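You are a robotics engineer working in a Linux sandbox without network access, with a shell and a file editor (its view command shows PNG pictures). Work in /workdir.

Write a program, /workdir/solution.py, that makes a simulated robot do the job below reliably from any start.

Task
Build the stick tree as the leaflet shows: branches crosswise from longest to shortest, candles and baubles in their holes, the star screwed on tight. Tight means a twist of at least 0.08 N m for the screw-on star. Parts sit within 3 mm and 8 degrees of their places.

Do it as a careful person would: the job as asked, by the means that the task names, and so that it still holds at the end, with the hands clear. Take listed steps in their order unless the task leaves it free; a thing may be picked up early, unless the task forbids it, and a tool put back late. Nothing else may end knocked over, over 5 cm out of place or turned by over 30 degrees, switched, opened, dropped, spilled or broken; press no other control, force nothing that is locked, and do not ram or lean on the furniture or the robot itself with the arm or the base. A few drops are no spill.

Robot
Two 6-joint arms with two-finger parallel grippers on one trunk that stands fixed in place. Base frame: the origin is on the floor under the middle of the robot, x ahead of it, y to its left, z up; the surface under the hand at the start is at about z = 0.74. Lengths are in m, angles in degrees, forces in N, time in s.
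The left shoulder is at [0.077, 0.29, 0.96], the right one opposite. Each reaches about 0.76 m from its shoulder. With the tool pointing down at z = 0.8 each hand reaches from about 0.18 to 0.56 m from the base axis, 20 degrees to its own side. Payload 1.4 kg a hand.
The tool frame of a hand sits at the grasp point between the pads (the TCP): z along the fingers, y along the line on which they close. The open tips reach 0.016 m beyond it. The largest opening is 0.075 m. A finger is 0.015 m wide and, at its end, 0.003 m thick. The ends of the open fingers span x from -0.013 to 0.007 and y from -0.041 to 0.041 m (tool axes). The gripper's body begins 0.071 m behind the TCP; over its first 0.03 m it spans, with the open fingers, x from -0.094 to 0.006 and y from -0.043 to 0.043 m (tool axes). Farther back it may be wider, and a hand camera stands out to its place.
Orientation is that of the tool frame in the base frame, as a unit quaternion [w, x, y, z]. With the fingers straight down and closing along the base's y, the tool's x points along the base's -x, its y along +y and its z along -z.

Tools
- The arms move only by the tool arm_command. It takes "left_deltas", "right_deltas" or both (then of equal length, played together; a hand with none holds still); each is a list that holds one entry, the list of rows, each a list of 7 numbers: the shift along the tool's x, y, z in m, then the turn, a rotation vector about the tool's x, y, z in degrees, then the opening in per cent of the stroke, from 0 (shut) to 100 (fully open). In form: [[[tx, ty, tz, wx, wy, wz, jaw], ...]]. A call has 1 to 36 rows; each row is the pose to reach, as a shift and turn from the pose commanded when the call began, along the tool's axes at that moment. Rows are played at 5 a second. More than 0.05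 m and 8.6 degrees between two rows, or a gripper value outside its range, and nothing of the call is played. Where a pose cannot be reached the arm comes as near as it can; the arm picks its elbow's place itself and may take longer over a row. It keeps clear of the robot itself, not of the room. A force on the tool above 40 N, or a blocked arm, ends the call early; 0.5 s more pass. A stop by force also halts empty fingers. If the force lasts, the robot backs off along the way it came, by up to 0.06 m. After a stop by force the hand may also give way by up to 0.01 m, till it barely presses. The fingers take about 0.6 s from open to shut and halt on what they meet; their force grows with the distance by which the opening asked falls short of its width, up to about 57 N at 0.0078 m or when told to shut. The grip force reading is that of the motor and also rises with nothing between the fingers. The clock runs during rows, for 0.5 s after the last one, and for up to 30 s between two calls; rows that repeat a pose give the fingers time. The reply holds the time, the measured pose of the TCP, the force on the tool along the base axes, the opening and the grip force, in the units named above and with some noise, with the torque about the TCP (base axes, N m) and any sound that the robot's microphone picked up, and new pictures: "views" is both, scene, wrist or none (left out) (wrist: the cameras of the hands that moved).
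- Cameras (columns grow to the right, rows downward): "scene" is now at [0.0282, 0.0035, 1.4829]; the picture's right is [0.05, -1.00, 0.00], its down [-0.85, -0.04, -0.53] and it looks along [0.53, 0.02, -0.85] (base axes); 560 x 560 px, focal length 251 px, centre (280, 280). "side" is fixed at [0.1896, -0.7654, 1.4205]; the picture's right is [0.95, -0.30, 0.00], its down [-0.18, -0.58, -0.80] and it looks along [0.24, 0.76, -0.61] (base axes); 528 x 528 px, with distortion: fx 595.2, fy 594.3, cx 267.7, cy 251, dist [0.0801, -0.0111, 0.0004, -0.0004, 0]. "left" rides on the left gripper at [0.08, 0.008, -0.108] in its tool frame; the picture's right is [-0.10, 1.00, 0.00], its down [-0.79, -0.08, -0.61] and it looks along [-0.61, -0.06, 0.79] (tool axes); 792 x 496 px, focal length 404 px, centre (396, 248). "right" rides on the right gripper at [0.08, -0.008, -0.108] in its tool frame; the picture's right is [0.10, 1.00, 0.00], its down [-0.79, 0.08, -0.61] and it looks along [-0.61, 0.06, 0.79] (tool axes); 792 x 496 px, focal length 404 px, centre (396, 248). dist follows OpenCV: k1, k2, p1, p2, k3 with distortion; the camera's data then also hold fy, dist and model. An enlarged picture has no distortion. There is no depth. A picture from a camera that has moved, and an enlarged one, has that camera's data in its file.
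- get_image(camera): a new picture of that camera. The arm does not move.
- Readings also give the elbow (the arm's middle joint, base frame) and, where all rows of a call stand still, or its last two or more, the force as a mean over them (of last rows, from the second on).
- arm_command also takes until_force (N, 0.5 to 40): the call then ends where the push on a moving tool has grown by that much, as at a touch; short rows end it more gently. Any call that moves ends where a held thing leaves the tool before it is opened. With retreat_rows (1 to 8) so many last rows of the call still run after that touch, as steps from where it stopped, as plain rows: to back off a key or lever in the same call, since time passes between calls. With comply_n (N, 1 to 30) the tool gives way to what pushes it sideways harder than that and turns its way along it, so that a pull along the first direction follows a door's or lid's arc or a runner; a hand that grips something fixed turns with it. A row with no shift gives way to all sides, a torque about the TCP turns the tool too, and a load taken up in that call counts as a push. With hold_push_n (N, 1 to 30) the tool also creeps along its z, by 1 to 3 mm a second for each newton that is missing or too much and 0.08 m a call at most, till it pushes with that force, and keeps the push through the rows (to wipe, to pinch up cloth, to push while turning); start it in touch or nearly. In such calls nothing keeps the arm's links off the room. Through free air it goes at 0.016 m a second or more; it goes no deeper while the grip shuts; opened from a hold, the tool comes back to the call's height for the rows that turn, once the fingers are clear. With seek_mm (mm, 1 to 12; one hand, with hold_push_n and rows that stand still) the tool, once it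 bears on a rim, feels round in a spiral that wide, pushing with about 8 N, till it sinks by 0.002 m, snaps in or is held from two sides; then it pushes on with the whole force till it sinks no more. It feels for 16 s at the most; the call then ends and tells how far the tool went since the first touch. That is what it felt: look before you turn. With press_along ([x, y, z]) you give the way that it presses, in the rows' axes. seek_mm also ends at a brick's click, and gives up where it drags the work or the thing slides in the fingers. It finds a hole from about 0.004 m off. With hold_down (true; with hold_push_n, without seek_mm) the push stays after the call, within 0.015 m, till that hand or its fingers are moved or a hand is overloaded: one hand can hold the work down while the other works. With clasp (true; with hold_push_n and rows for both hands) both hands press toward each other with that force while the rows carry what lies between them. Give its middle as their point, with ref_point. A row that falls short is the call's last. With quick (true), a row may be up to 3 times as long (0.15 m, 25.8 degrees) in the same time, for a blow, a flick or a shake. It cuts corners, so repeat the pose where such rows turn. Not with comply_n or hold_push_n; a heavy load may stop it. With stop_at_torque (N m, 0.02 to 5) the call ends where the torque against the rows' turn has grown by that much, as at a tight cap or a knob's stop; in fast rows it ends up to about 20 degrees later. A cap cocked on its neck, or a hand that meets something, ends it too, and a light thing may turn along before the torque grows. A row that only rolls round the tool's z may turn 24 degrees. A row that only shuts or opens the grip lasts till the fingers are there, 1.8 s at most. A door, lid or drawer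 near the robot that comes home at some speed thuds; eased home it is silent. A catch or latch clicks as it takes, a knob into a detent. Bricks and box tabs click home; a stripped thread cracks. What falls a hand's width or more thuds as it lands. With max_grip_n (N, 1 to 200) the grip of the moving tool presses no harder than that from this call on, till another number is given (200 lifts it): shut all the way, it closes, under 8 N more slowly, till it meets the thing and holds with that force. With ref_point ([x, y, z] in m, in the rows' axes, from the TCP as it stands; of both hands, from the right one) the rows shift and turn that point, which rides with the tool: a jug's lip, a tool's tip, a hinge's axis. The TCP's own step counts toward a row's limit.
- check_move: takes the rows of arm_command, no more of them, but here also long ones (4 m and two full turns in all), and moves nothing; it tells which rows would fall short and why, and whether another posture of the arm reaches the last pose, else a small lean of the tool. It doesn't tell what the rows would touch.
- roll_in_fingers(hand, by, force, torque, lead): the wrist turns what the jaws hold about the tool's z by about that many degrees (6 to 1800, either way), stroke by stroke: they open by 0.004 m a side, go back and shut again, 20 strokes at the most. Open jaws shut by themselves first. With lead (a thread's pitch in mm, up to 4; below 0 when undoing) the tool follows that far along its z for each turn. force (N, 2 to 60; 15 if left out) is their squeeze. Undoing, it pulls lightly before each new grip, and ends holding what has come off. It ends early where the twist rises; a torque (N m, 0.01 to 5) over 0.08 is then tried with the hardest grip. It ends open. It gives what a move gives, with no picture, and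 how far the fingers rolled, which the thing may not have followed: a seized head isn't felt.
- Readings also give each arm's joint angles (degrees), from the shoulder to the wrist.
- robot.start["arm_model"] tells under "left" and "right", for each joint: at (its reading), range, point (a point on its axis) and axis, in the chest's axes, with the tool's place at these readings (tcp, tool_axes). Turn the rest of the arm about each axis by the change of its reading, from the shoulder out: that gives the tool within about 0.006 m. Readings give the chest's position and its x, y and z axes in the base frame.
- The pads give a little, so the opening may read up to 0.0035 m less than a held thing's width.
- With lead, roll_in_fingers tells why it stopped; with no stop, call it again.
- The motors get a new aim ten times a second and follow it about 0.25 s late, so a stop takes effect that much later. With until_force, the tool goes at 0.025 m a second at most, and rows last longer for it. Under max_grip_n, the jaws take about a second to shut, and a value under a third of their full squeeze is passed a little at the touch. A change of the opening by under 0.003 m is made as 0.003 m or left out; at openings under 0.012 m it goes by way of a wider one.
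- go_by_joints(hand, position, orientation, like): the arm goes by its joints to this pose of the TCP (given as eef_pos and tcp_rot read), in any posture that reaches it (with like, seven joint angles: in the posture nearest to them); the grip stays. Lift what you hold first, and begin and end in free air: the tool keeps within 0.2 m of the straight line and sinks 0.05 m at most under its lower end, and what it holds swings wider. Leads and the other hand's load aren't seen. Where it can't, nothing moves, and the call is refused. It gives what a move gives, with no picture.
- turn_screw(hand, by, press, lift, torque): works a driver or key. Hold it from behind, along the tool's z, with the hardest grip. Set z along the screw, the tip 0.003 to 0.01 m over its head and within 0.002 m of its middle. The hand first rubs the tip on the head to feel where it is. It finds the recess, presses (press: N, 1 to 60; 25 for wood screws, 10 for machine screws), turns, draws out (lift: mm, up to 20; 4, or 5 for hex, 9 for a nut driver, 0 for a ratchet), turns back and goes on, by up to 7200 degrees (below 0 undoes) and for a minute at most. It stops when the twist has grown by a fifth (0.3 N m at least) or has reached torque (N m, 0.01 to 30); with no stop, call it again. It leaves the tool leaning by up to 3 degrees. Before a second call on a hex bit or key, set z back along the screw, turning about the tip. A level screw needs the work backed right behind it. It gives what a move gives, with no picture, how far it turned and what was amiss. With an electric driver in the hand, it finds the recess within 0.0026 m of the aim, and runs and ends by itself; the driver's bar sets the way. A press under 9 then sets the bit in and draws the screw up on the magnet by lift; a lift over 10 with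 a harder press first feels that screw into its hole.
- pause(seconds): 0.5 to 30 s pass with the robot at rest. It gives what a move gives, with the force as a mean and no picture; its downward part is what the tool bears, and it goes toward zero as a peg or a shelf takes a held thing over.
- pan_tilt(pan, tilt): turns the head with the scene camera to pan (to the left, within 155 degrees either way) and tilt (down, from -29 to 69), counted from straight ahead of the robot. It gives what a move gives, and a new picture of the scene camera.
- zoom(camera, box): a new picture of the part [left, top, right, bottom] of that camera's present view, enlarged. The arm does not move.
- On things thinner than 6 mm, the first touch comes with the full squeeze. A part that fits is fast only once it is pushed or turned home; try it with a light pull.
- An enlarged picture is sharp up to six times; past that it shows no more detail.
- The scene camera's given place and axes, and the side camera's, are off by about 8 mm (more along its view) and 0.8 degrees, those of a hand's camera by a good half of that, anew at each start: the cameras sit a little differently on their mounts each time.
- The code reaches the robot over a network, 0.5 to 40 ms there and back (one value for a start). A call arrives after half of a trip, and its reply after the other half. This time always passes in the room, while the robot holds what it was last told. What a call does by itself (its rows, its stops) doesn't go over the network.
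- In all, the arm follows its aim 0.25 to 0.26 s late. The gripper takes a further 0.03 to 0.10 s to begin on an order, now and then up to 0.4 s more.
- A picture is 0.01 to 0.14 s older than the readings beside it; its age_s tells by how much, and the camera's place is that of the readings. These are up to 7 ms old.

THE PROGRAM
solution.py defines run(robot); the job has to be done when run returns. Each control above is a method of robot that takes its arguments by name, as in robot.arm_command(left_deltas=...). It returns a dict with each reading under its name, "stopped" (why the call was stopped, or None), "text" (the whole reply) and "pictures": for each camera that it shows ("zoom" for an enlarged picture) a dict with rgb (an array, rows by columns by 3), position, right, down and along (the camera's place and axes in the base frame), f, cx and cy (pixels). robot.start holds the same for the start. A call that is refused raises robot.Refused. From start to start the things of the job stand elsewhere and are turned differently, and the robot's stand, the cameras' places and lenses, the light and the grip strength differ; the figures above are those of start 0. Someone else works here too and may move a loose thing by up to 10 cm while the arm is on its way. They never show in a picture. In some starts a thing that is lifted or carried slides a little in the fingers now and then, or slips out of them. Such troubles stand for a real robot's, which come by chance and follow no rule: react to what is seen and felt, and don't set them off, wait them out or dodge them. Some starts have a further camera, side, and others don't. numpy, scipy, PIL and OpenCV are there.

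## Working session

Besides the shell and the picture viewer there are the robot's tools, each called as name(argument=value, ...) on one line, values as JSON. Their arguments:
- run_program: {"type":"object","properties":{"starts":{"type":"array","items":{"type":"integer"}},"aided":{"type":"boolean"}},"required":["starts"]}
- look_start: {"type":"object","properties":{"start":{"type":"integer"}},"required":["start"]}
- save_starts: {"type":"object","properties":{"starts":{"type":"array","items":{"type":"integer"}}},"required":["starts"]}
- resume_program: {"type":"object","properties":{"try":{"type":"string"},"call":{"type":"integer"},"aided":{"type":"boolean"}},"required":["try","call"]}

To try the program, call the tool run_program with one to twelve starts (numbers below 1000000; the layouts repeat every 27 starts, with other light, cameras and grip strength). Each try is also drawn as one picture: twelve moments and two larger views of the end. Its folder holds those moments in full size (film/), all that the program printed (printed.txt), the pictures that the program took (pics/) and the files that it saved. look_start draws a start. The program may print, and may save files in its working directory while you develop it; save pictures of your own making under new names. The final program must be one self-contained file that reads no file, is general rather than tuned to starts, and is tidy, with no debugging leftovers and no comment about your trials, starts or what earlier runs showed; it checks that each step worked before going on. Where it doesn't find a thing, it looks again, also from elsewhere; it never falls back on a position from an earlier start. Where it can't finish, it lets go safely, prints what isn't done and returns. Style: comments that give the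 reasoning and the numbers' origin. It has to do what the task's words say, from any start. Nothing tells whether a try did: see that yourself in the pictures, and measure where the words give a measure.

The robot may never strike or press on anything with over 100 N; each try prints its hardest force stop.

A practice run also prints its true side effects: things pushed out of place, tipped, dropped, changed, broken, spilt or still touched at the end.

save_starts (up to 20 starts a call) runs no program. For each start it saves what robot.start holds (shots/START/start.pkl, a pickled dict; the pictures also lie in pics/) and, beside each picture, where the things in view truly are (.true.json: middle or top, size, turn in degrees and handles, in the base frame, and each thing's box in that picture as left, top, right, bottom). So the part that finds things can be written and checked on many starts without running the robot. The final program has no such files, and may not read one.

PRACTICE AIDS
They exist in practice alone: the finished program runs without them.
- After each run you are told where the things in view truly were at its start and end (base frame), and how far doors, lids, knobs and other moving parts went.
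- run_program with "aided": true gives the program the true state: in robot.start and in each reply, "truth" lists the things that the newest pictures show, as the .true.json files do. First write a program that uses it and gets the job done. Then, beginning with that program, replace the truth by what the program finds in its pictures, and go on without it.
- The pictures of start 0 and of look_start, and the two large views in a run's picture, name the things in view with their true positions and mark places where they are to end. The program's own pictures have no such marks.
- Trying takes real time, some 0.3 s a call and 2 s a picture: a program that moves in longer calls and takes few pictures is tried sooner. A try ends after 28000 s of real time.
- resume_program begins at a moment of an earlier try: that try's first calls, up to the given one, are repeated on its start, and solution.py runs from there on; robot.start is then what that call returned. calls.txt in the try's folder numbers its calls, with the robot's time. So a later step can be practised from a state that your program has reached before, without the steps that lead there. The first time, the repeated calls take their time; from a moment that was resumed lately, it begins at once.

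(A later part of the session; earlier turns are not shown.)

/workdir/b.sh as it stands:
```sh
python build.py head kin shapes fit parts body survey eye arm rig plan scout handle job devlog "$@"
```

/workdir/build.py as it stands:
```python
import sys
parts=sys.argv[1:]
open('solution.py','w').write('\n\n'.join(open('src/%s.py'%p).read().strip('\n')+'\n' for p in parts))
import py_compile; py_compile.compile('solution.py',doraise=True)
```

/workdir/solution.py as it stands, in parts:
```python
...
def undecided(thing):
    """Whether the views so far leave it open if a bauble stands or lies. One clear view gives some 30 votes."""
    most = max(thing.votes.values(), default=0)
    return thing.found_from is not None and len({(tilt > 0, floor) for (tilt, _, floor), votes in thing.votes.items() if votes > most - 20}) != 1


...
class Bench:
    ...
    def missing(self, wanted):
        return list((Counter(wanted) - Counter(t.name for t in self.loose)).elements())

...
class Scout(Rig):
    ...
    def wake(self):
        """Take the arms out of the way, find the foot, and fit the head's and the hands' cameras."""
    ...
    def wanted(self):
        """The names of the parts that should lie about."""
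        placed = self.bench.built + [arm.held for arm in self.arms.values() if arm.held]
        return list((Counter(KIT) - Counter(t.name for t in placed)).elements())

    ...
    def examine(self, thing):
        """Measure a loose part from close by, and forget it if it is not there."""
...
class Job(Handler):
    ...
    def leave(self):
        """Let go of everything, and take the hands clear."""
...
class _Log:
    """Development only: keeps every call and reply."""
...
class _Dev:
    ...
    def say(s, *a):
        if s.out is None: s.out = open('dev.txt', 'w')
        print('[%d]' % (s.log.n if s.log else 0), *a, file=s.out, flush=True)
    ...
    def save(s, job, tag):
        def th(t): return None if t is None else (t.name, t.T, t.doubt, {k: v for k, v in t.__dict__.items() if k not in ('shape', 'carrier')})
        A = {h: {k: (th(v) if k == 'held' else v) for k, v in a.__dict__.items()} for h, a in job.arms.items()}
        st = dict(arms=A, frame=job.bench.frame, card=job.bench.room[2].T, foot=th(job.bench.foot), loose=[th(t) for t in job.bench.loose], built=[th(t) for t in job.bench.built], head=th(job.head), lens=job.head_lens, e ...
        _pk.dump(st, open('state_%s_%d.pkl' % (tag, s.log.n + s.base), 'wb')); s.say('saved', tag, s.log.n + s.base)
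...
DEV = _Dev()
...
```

```bash
cd /workdir && cat src/handle.py
```

```text
# ---------------------------------------------------------------- taking parts up and setting them down

LIFT = 0.033  # clears all that lies on the table, and keeps a branch below the tree's lowest
JUST_OVER = 0.024  # this far back from a hold the fingertips are clear of the part
ORNAMENTS = ("candle", "bauble")


def hole_spot(name, T, solids):
    """A hole in which an ornament ends at pose T. It is let go a little higher, and slides down the rest."""
    return Spot(name, [T @ pose(None, h * UP) for h in (0.003, 0.007)], 0.018, solids, True)


def first(results):
    return next(filter(None, results), None)


def lies(thing):
    return thing.name in ORNAMENTS and thing.T[2, 2] < 0.8


class Handler(Scout):
    """Moves single parts."""

    def solids(self, but=(), more=()):
        """For each hand, what it has to keep off while the other is parked."""
        things = self.bench.things(but) + self.bench.room + list(more)
        return {hand: Solids(things, self.other(arm).beads(self.other(arm).solve(PARKED[OTHER[hand]])))
                for hand, arm in self.arms.items()}

    def touched(self):
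        """The tree may have shifted."""
        self.bench.foot.doubt = SLID
        for thing in self.bench.built:
            thing.doubt = TOUCHED

    def where_it_lies(self, thing, but=(), more=()):
        """The spot for taking a part. A branch that lies aslant on the board's edge may be taken as if it lay flatter."""
        roll = math.degrees(math.atan2(thing.T[2, 1], thing.T[2, 2])) if thing.name.startswith("branch") else 0
        lift = LIFT + (0.012 if thing.name == "rod" else 0)
        rolls = np.linspace(0, -wrap(roll, 90), 1 + int(abs(wrap(roll, 90)) / 8))
        return Spot(thing.name, [thing.T @ pose(rot([np.radians(a), 0, 0])) for a in rolls], lift,
                    self.solids([thing, *but], more))

    def see_close(self, arm, thing):
        """Measure a part that a hand is about to take; someone may have moved it."""
        before = thing.T
        self.look([arm])
        DEV.say('pick', thing.name, 'score %.2f seen %d' % (thing.score, thing.seen), 'moved %.4f %.1f' % gap(thing.T, before), 'up %.2f' % thing.T[2, 2])
        if not showed(thing):
            self.bench.loose.remove(thing)
            raise Trouble(f"the {thing.name} is not where it was")
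        return abs(apply(thing.T, thing.shape.beads[:, :3]) - apply(before, thing.shape.beads[:, :3])).max()

    def pick(self, thing, reach):
        arm, hold = reach.arm, reach.hold
        self.park(self.other(arm))
        for _ in range(3):
            thing.T = min((thing.T @ turn for turn in twins(thing.name)), key=lambda T: gap(T, reach.T)[1])
            thing.doubt, grasp = FOUND, inv(thing.T) @ reach.T @ hold.T
            self.travel(arm, arm.solve(stand_off(thing.T @ grasp)), reach.opening)
            if self.see_close(arm, thing) < 0.004:
                break
            reach = self.where_it_lies(thing).cheapest(arm, hold, MEASURED)
            if reach is None:
                raise Trouble(f"the {thing.name} lies otherwise than it seemed")
        else:
            raise Trouble(f"the {thing.name} does not keep still")
        pads, aside = (0, 0, 0.008), max(0.0015, reach.play / 2)
        for attempt in range(3):
            self.line(arm, stand_off(thing.T @ grasp, JUST_OVER), 0.008, free=not attempt)
            self.see_close(arm, thing)
            tool = thing.T @ grasp
            self.settle(arm, stand_off(tool, JUST_OVER), pads, (aside, aside, 0.003), 3, way_out(tool))
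            self.line(arm, stand_off(tool, 0.005), 0.007)
            miss = self.settle(arm, tool, pads, (0.0015,) * 3, 6, way_out(tool))
            DEV.say('at grip', (miss * 1000).round(1), 'opening', arm.opening, 'asked', arm.jaw)
            thing.doubt = FOUND
            if np.linalg.norm(miss) < 0.005:
                break
        else:
            raise Trouble(f"the fingers do not get round the {thing.name}")
        self.bench.loose.remove(thing)
        thing.found_from, thing.votes = None, {}
        self.set_jaw(arm, hold.width + 0.002, hold.width - 0.002, 0, 0)
        DEV.say('gripped', arm.opening, hold.width)
        if not 0.8 < (arm.opening + 0.001) / hold.width < 1.25:
            self.set_jaw(arm, reach.opening, reach.opening)
            raise Trouble(f"the fingers missed the {thing.name}")
        # The pads draw the part to the middle between them, and square it unless it catches on its edges.
        square = hold.T if arm.opening < hold.width + 0.0005 else grasp
        arm.held, arm.grip = thing, shifted(inv(square), (inv(arm.tool()) @ thing.T @ grasp)[:3, 3] * (1, 0, 1))
        self.line(arm, shifted(arm.tool(), reach.lift * UP), 0.007)
        self.look([arm])
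        DEV.say('lifted %.2f' % thing.score, thing.seen, 'grip off', (difference(arm.grip, inv(hold.T)) * 1000).round(1))

    def present_hold(self, arm):
        back = inv(arm.grip)
        return Hold(back[:3, :3], back[:3, 3], np.zeros(3), arm.opening + 0.001, 0)  # the pads give a millimetre

    def carry(self, arm, spot, points):
        """Bring what a hand holds over a spot, and have the points there watched. The part may slide on the way, so
        it arrives well above the spot if there is room, and is measured again. Returns the Reach and the eyes."""
        for _ in range(3):
            reach = spot.cheapest(arm, self.present_hold(arm), MEASURED)
            if reach is None:
                break
            above = [arm.solve(shifted(reach.T, (reach.lift + h) * UP) @ reach.hold.T) for h in (0.023, 0.013, 0.006, 0)]
            self.park(self.other(arm))
            self.travel(arm, next((q for q in above if arm.room(q) > 2 and self.obstacles(arm).gap(arm.beads(q)) > 0.006), above[-1]))
            eyes = self.watch(arm, reach.tools(), points)
            self.look(*eyes)
            far, turn = gap(reach.hold.T, inv(arm.grip))
            DEV.say('carried', arm.held.name, 'score %.2f' % arm.held.score, 'slid %.4f %.1f' % (far, turn), 'cost %.1f' % reach.cost, 'play', reach.play, 'hands', len(eyes[0]))
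            if far < 0.004 and turn < 4:
                return reach, eyes
        raise Trouble(f"the {arm.held.name} sits badly in the fingers")

    def let_go(self, reach):
        arm = reach.arm
        thing, arm.held = arm.held, None
        self.set_jaw(arm, reach.hold.width - 0.002, reach.opening, reach.opening)
        self.line(arm, stand_off(arm.tool()), 0.008)
        return thing

    def watch(self, arm, tools, points):
        """Bring the other hand's camera to where it sees the points from another side, clear of an arm that is
        to pass through the poses `tools`. Returns the eyes: the hands that see, and where the head is to look."""
        watcher, way = self.other(arm), [arm.solve(T) for T in tools] + [arm.q]
        carried = arm.carried(min(FULL_OPENING, arm.opening + 0.016))
        swept = np.vstack([arm.beads(q, carried) for q in way if q is not None]) + (0, 0, 0, 0.008)
        across, middle = tools[0][:3, 1], np.mean(points, axis=0)
        q = self.viewpoint(watcher, points, lambda sight: 0.2 * (0.3 + abs(unit(sight) @ across)) / np.linalg.norm(sight),
                           swept, distances=(0.18, 0.22, 0.28, 0.38))
        if q is None:
            return [arm], middle
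        self.travel(watcher, q, FULL_OPENING)
        return [arm, watcher], None if arm.held is None or arm.held.name in ORNAMENTS else middle

    def line_up(self, reach, want, within, eyes, carrier):
        """Bring what a hand holds to the pose that the function `want` gives, which goes by the part `carrier`.
        `within` holds the metres along each axis, and the degrees, that it may miss."""
        arm = reach.arm
        for attempt in range(6):
            goal = want() @ inv(arm.grip)
            far, turn = gap(goal, arm.tool())
            if far > 0.005 or turn > 2:
                self.line(arm, goal, 0.006)
            self.settle(arm, goal, arm.grip[:3, 3], np.multiply(within[:3], 0.8), 8 if attempt else 1)
            if not any(self.look(*eyes) and carrier.score > 0.5 and arm.held.score > 0.4 for _ in range(3)):
                raise Trouble(f"the {arm.held.name} or the {carrier.name} is not where it should be")
            far, turn = gap(reach.hold.T, inv(arm.grip))
            if far > 0.007 or turn > 10:
                raise Trouble(f"the {arm.held.name} has slid in the fingers")
            miss = difference(want(), arm.held.T)
            DEV.say('line up', arm.held.name, 'score %.2f %d on %.2f %d' % (arm.held.score, arm.held.seen, carrier.score, carrier.seen), (miss[:3] * 1000).round(1), np.degrees(miss[3:]).round(1), 'model', ((arm.held.p - (arm.tool() @ arm.grip)[:3, 3]) * 1000).round(1))
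            if (np.append(abs(miss[:3]), gap(want(), arm.held.T)[1]) < np.multiply(within, 1 + 0.1 * attempt)).all():
                return

    def stick_in(self, arm, spot, carrier, local, depth=STEM_LENGTH):
        """Set a stem into a hole, or the star's sleeve over its stud, and keep hold of it. `local` is the part's
        pose there in the frame of the part `carrier`. Returns the Reach and the eyes."""
        thing, seat = arm.held, carrier.T @ local
        reach, eyes = self.carry(arm, spot, apply(seat, np.outer((0.014, 0.02, 0.033), UP)))
        turn, release = pose(rot_z(heading((inv(seat) @ reach.T)[:3, 0]))), (inv(seat) @ reach.T)[2, 3]

        def over(height):
            return carrier.T @ local @ pose(None, height * UP) @ turn

        for attempt in range(6):
            # The chamfer finds the hole from 1.3 mm off. In one short step from there it has no time to stray.
            self.line_up(reach, lambda: over(depth + 0.0035), (0.0007, 0.0007, 0.0015, 3 if thing.name in ORNAMENTS else 1.8), eyes, carrier)
            for height in (depth - 0.0045, depth - 0.007):
                self.line(arm, over(height) @ inv(arm.grip), free=False)
                self.touched()
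                seen = self.look(*eyes) and carrier.score > 0.5
                tip = (inv(over(0)) @ arm.tool() @ arm.grip)[:3, 3]
                DEV.say('tip', (tip * 1000).round(1), 'scores %.2f %.2f' % (thing.score, carrier.score), 'carrier', (carrier.T[2, :2] * 1000).round(), '%.1f' % heading(carrier.T[:, 0]))
                if seen and tip[2] < depth - 0.0025 and np.linalg.norm(tip[:2]) < 0.0023:
                    self.line(arm, over(release) @ inv(arm.grip), 0.004, free=False)
                    self.touched()
                    return reach, eyes
                if not seen or np.linalg.norm(tip[:2]) > 0.0013:
                    break
            self.line(arm, shifted(arm.tool(), (depth + 0.005 - tip[2]) * UP), 0.006, free=False)
            self.touched()
        raise Trouble(f"the {thing.name} does not find its hole")

    def free_poses(self, thing):
        """Poses in which a part could rest clear of the others, each with the rack in whose hole it would stand,
        or None on the board or the table."""
        bench = self.bench
        near = Solids(bench.loose + bench.room[1:])
        for rack, T in bench.rack_holes() if thing.name in ORNAMENTS else ():
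            if near.gap(moved_beads(T, thing.shape.beads)) > 0.012:
                yield T, rack
        near = Solids([t for t in bench.things([thing]) if t.name != "board"])
        for attempt in range(6000):
            R, height = (np.eye(3), 0.0) if thing.name == "bauble" and attempt % 2 else resting(thing.name)
            p = np.array([self.rng.uniform(0.22, 0.58), self.rng.uniform(-0.38, 0.38), 0])
            T = pose(rot_z(self.rng.uniform(0, 360)) @ R)
            T[:3, 3] = p + (bench.floor(p) + height) * UP - T[:3, :3] @ thing.shape.bounds[0] * (1, 1, 0)
            beads = moved_beads(T, thing.shape.beads)
            x, y, _ = apply(inv(bench.frame), beads[:, :3]).T
            if -0.15 < x.min() and x.max() < 0.13 and abs(y).max() < 0.4 and near.gap(beads) > (0.025 if attempt < 1500 else 0.012):
                yield T, None

    def resting_spot(self, thing, T, rack, heights=(0, 0.003)):
        solids = self.solids([thing])
        if rack:
            return hole_spot(thing.name, T, solids)
        return Spot(thing.name, [shifted(T, h * UP) for h in heights], LIFT, solids)

    def put_down(self, arm, T, rack, spot=None):
        """Leave what a hand holds at one of its free poses."""
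        thing, spot = arm.held, spot or self.resting_spot(arm.held, T, rack)
        if rack:
            reach, _ = self.stick_in(arm, spot, rack, inv(rack.T) @ T)
        else:
            reach, _ = self.carry(arm, spot, T[:3, 3] + np.outer((0.03, 0.05, 0.07), UP))
            self.line(arm, shifted(reach.T, 0.006 * UP) @ inv(arm.grip), 0.008)
            self.line(arm, shifted(reach.T, -0.002 * UP) @ inv(arm.grip), 0.003, free=False)
        self.let_go(reach)
        thing.T, thing.doubt = pose(reach.T[:3, :3], T[:3, 3]), SEATED if rack else FOUND
        thing.found_from = arm.camera().p if thing.name == "bauble" and not rack else None
        self.bench.loose.append(thing)
        self.look([arm])
        DEV.say('put down', thing.name, 'score %.2f' % thing.score, 'off %.4f %.1f' % gap(thing.T, reach.T), 'rack' if rack else '')

    def plan_shift(self, thing, goals, but=(), more=(), anyhow=False):
        """The part, a Reach at it, and a free pose for it from where one hold will bring it to one of the spots `goals`,
        once the things `but` are gone and `more` have come. With `anyhow` the pose need not be such a one."""
        arms, here, found = self.arms.values(), self.where_it_lies(thing), []
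        if best_move(arms, here) is None:
            return None
        goals = [(goal, best[0] + 5) for goal in goals if (best := best_move(arms, goal))]
        for T, rack in itertools.islice(self.free_poses(thing), 150):
            now = best_move(arms, here, self.resting_spot(thing, T, rack))
            there = now and self.where_it_lies(part(thing.name, T), [thing, *but], more)
            later = now and first(best_move(arms, goal, there, limit=limit) for goal, limit in goals)
            if later or now and anyhow:
                # An ornament is safest in a hole, and much easier to set into the tree if it stands than if it lies.
                extra = 10 * (rack is None) + 10 * (T[2, 2] < 0.8)
                found.append((now[0] + (later[0] if later else 100) + extra, now[1], T, rack))
                if sum(cost < 100 for cost, *_ in found) == 4:
                    break
        return (thing, *min(found, key=lambda f: f[0])[1:]) if found else None

    def shift(self, thing, take, T, rack):
        DEV.say('shift', thing.name, take.arm.hand, thing.p.round(3), T[:3, 3].round(3), 'rack' if rack else '')
        self.pick(thing, take)
        self.put_down(take.arm, T, rack)

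    def get_clear(self, arm):
        """Get a hand clear of what it may touch: straight up with a part, and else back along the fingers."""
        solids = self.obstacles(arm)
        if arm.held:
            beads = moved_beads(arm.tool() @ arm.grip, arm.held.shape.beads)
            height = next((h for h in np.arange(0, 0.2, 0.005) if solids.gap(beads + (0, 0, h, 0)) > 0.005), 0)
            if height:
                self.line(arm, shifted(arm.tool(), (height + 0.005) * UP), 0.006, free=False)
        elif gap(arm.tool(), PARKED[arm.hand])[0] > 0.04:
            if arm.jaw < arm.opening - 0.002:
                self.set_jaw(arm, *3 * [arm.opening + 0.008], max_grip_n=200)
            q = arm.solve(stand_off(arm.tool()))
            if arm.room(q) > 0 and solids.gap(arm.beads(q)) > min(0.015, solids.gap(arm.beads())):
                self.line(arm, arm.tool(q), 0.008, free=False)

    def draw_back(self):
        for arm in self.arms.values():
            with suppress(Trouble, self.robot.Refused):  # the search for a free way may still get it out
                self.get_clear(arm)

    def measure_held(self, arm):
        """A hand's own camera hardly sees how a part has pivoted, so it shows the part to the other hand."""
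        self.park(self.other(arm))
        self.travel(arm, arm.solve(pose(tool_axes(0, 40), (0.38, 0.28 * SIDE[arm.hand], 1.02))))
        self.look(*self.watch(arm, [arm.tool()], [apply(arm.tool() @ arm.grip, arm.held.shape.bounds[0])]))

    def lay_aside(self, arm):
        """Put down what a hand holds. If the fingertips stand out under it, it is let go a little higher."""
        for heights in (0, 0.003), (0.006, 0.01, 0.016):
            for T, rack in itertools.islice(self.free_poses(arm.held), 300):
                spot = self.resting_spot(arm.held, T, rack, heights)
                if spot.cheapest(arm, self.present_hold(arm), 0.6 * MEASURED):
                    return self.put_down(arm, T, rack, spot)
        raise Trouble(f"there is no place for the {arm.held.name}")
```

```bash
cd /workdir && cat src/scout.py
```

```text
# ---------------------------------------------------------------- getting to know the table

KIT = ["rod", "star"] + [f"branch {i + 1}" for i in range(len(BRANCH_LENGTHS))] + 4 * ["candle", "bauble"]
PARKED = {hand: pose(tool_axes(0, 0), (0.26, 0.42 * SIDE[hand], 1.0)) for hand in HANDS}  # out of the head's view


class Scout(Rig):
    """Finds the parts, and places to look at them from."""

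    def wake(self):
        """Take the arms out of the way, find the foot, and fit the head's and the hands' cameras."""
        for arm in self.arms.values():
            self.anchor(arm, inverse(arm.hand, shifted(forward(arm.hand, arm.read), (-0.01, 0, 0.01))))
            self.line(arm, PARKED[arm.hand], 0.04, jaw=FULL_OPENING)
            arm.camera_mount = fit_mount([self.robot.start["pictures"][arm.hand], self.hand_picture(arm)], arm.told_mount)
            arm.adopt()
        for pan, tilt in ((0, 58), (0, 48), (20, 58), (-20, 58)):
            picture = self.robot.pan_tilt(pan=pan, tilt=tilt)["pictures"]["scene"]
            self.head = Thing(None, told_pose(picture), (0.02, 2), "head")
            self.head_lens = picture["f"], np.array([picture["cx"], picture["cy"]]), picture["rgb"].shape[1]
            foot = find_foot(View(picture, self.head))
            if foot is not None:
                break
        else:
            raise Trouble("the tree's foot is not to be seen")
        view = self.table_view(foot)
        closer = find_foot(view)
        self.bench = Bench(foot if closer is None else closer)
        fit([(view, thing) for thing in self.bench.things() if thing.name != "board"], search=0.012, rounds=(4, 3))
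        traces = fit([(view, thing) for thing in self.bench.things()], rounds=(3, 2, 1.2))
        DEV.say('head', [round(t.agreement(), 2) for t in traces], self.bench.frame[:3, 3], heading(self.bench.frame[:, 0]))
        self.head.doubt = 4 * self.head.covariance  # it was fitted to things that are only a few pixels high
        self.bench.room.append(find_leaflet(View(picture, self.head), self.bench.frame))
        self.survey(view)
        for arm in self.arms.values():
            self.calibrate(arm)
        self.bench.room[1].T = blend(*(arm.base for arm in self.arms.values()), 0.5)

    def table_view(self, foot):
        corners = list(itertools.product((-0.24, 0.3), (-0.56, 0.56), (0,)))
        return self.head_view(apply(foot, corners), 160)

    def wanted(self):
        """The names of the parts that should lie about."""
        placed = self.bench.built + [arm.held for arm in self.arms.values() if arm.held]
        return list((Counter(KIT) - Counter(t.name for t in placed)).elements())

    def park(self, arm):
        if gap(arm.tool(), PARKED[arm.hand])[0] > 0.04:
            self.travel(arm, arm.solve(PARKED[arm.hand]))
        if arm.adrift:
            self.anchor(arm, arm.aim)

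    def survey(self, view=None):
        """Bring the loose parts up to date with the head's camera."""
        if view is None:
            for arm in self.arms.values():
                self.park(arm)
            view = self.table_view(self.bench.frame)
        view.camera = self.head.copy()
        self.bench.look_over(view, self.wanted(), self.covers())
        self.overview = view
        DEV.say('survey', [(t.name, t.p.round(3).tolist()) for t in self.bench.loose], 'missing', self.bench.missing(self.wanted()))

    def viewpoint(self, arm, points, merit=None, avoid=None, margin=0.02, distances=(0.18, 0.22, 0.28), but=()):
        """Joint angles from which a hand's camera sees the points past its own fingers, or None. `merit` rates
        a line of sight (camera to points); the arm keeps `margin` from all things and from the beads `avoid`."""
        points = np.atleast_2d(points)
        other = self.other(arm)
        things = self.bench.things() + self.bench.room
        solids = Solids(things, other.beads() if avoid is None else np.vstack([avoid, other.beads()]))
        screens = self.bench.things(but) + self.bench.room + [Cover(other.beads(carried=other.carried(held=False)))]
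        options = []
        for azimuth, pitch in itertools.product(range(-180, 180, 15), range(0, 110, 15)):
            R = tool_axes(azimuth, pitch)
            for far, aside in itertools.product(distances, (0, -0.4, 0.4)):
                sight = far * R @ unit((-0.32, aside, 0.95))  # 20 degrees over the picture's middle, clear of the fingertips
                q = arm.solve(pose(R, points.mean(0) - sight - R @ arm.mount[:3, 3]))
                if arm.room(q) > 5:
                    worth = (merit(sight) if merit else 0.2 / far) - 0.1 * abs(aside) - 0.02 * abs(q - arm.q).sum()
                    options.append((worth, points.mean(0) - sight, q))
        best = None, None
        for worth, eye, q in sorted(options, key=lambda o: -o[0]):
            if best[0] is not None and worth <= best[0]:
                break
            worth -= hidden(eye, points, screens, 0.001).mean()
            if (best[0] is None or worth > best[0]) and solids.gap(arm.beads(q)) > margin:
                best = worth, q
        return best[1]

    def sides_of(self, thing):
        """Bring a hand's camera to a part from three sides in turn, and yield that arm each time."""
        middle, sights = apply(thing.T, thing.shape.bounds[0]), []

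        def merit(sight):
            return 0.2 / np.linalg.norm(sight) - max([0] + [unit(sight) @ earlier for earlier in sights])

        for arm in 2 * sorted(self.arms.values(), key=lambda arm: np.linalg.norm(arm.shoulder - middle)):
            self.park(self.other(arm))
            q = self.viewpoint(arm, [middle, middle + 0.02 * UP], merit, but=[thing])
            if q is not None and len(sights) < 3:
                self.travel(arm, q, FULL_OPENING)
                sights.append(unit(middle - arm.camera().p))
                yield arm

    def examine(self, thing):
        """Measure a loose part from close by, and forget it if it is not there."""
        for arm in self.sides_of(thing):
            thing.doubt = FOUND
            self.look([arm])
            DEV.say('examine', thing.name, thing.p.round(3), '%.2f %d' % (thing.score, thing.seen), 'up %.2f' % thing.T[2, 2], undecided(thing))
            if showed(thing) and not undecided(thing):
                return
        if thing.score < 0.45:
            self.bench.loose.remove(thing)
            self.bench.phantoms.append(thing)

    def search(self, name):
        """Look for a part with the hands' cameras, first where the head does not see: under and behind the tree."""
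        grid = [(x, y, BOARD_TOP + 0.01) for x in np.arange(0.12, 0.7, 0.04) for y in np.arange(-0.52, 0.53, 0.04)]
        bench = self.bench
        left = np.array([p for p in grid if bench.on_table(p)])
        left = left[Solids(bench.fixed[:3] + [bench.foot] + bench.room).gaps(np.pad(left, ((0, 0), (0, 1)))) > 0.005]
        in_sight = ~hidden(self.head.p, left, bench.things() + bench.room[1:] + self.covers(), 0.015)
        left = left[np.argsort(np.linalg.norm(left - bench.foot.p, axis=1) + in_sight)]
        for _ in range(16):
            if not len(left) or name not in bench.missing(self.wanted()):
                break
            apart = np.linalg.norm(left - left[0], axis=1)
            done = apart < 0.03
            for arm in sorted(self.arms.values(), key=lambda arm: np.linalg.norm(arm.shoulder - left[0])):
                self.park(self.other(arm))
                q = self.viewpoint(arm, left[apart < 0.1], lambda sight: -0.3 * unit(sight)[2], None, 0.03, (0.25, 0.32))
                if q is not None:
                    self.travel(arm, q, FULL_OPENING)
                    self.look([arm])
                    view = self.views[0].fixed()
                    bench.find_parts(view, self.wanted(), self.covers(), 0.55)
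                    near = view.inside(view.project(left)[0], 50) & (np.linalg.norm(left - view.camera.p, axis=1) < 0.45)
                    done |= near & ~hidden(view.camera.p, left, bench.things() + self.covers(), 0.005)
                    DEV.say('search', arm.hand, left[0], done.sum(), 'of', len(left), bench.missing(self.wanted()))
                    break
            left = left[~done]

    def calibrate(self, arm):
        """Look at the table from a few very different postures, which settles the arm's model."""
        for turn in range(8):
            spot = apply(self.bench.frame, (0.04, SIDE[arm.hand] * (0.0, 0.16, -0.04, 0.1)[turn % 4], 0.03))
            toward = tool_axes(SIDE[arm.hand] * (-35, -85, -10, 40, -70, 0, 70, -40)[turn], (40, 60, 75, 45, 40, 30, 50, 70)[turn])[:, 2]
            q = self.viewpoint(arm, spot, lambda sight: unit(sight) @ toward, None, 0.035 + 1.3 * arm.unsure, (0.24, 0.3, 0.38))
            with suppress(Trouble):  # one view more or less does not matter
                self.travel(arm, q)
                before = arm.tool()
                ok = self.look([arm])
                if ok and arm.unsure < ROUGH:
                    self.bench.find_parts(self.views[0].fixed(), self.wanted(), self.covers(), 0.7)
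                DEV.say('calib', arm.hand, ok, 'unsure %.1f' % (arm.unsure * 1000), 'moved', gap(before, arm.tool()))
        self.park(arm)
```

```bash
cd /workdir && cat > src/xc.py <<'EOF'
def run(robot):
    import time
    t0 = time.time()
    robot = DEV.log = _Log(robot)
    job = Job(robot)
    DEV.say('T0', t0)
    try:
        job.wake()
        DEV.save(job, 'awake')
        for thing in list(job.bench.loose):
            if undecided(thing):
                job.examine(thing)
        DEV.save(job, 'seen')
        print('OK', job.bench.missing(job.wanted()))
    except (Trouble, robot.Refused) as trouble:
        print('FAILED', trouble)
    job.leave()
    DEV.say('T1', time.time())
EOF
export OMP_NUM_THREADS=1; sh b.sh xc && python -c "import solution" && wc solution.py
```

```text
  2870  19669 155328 solution.py
```

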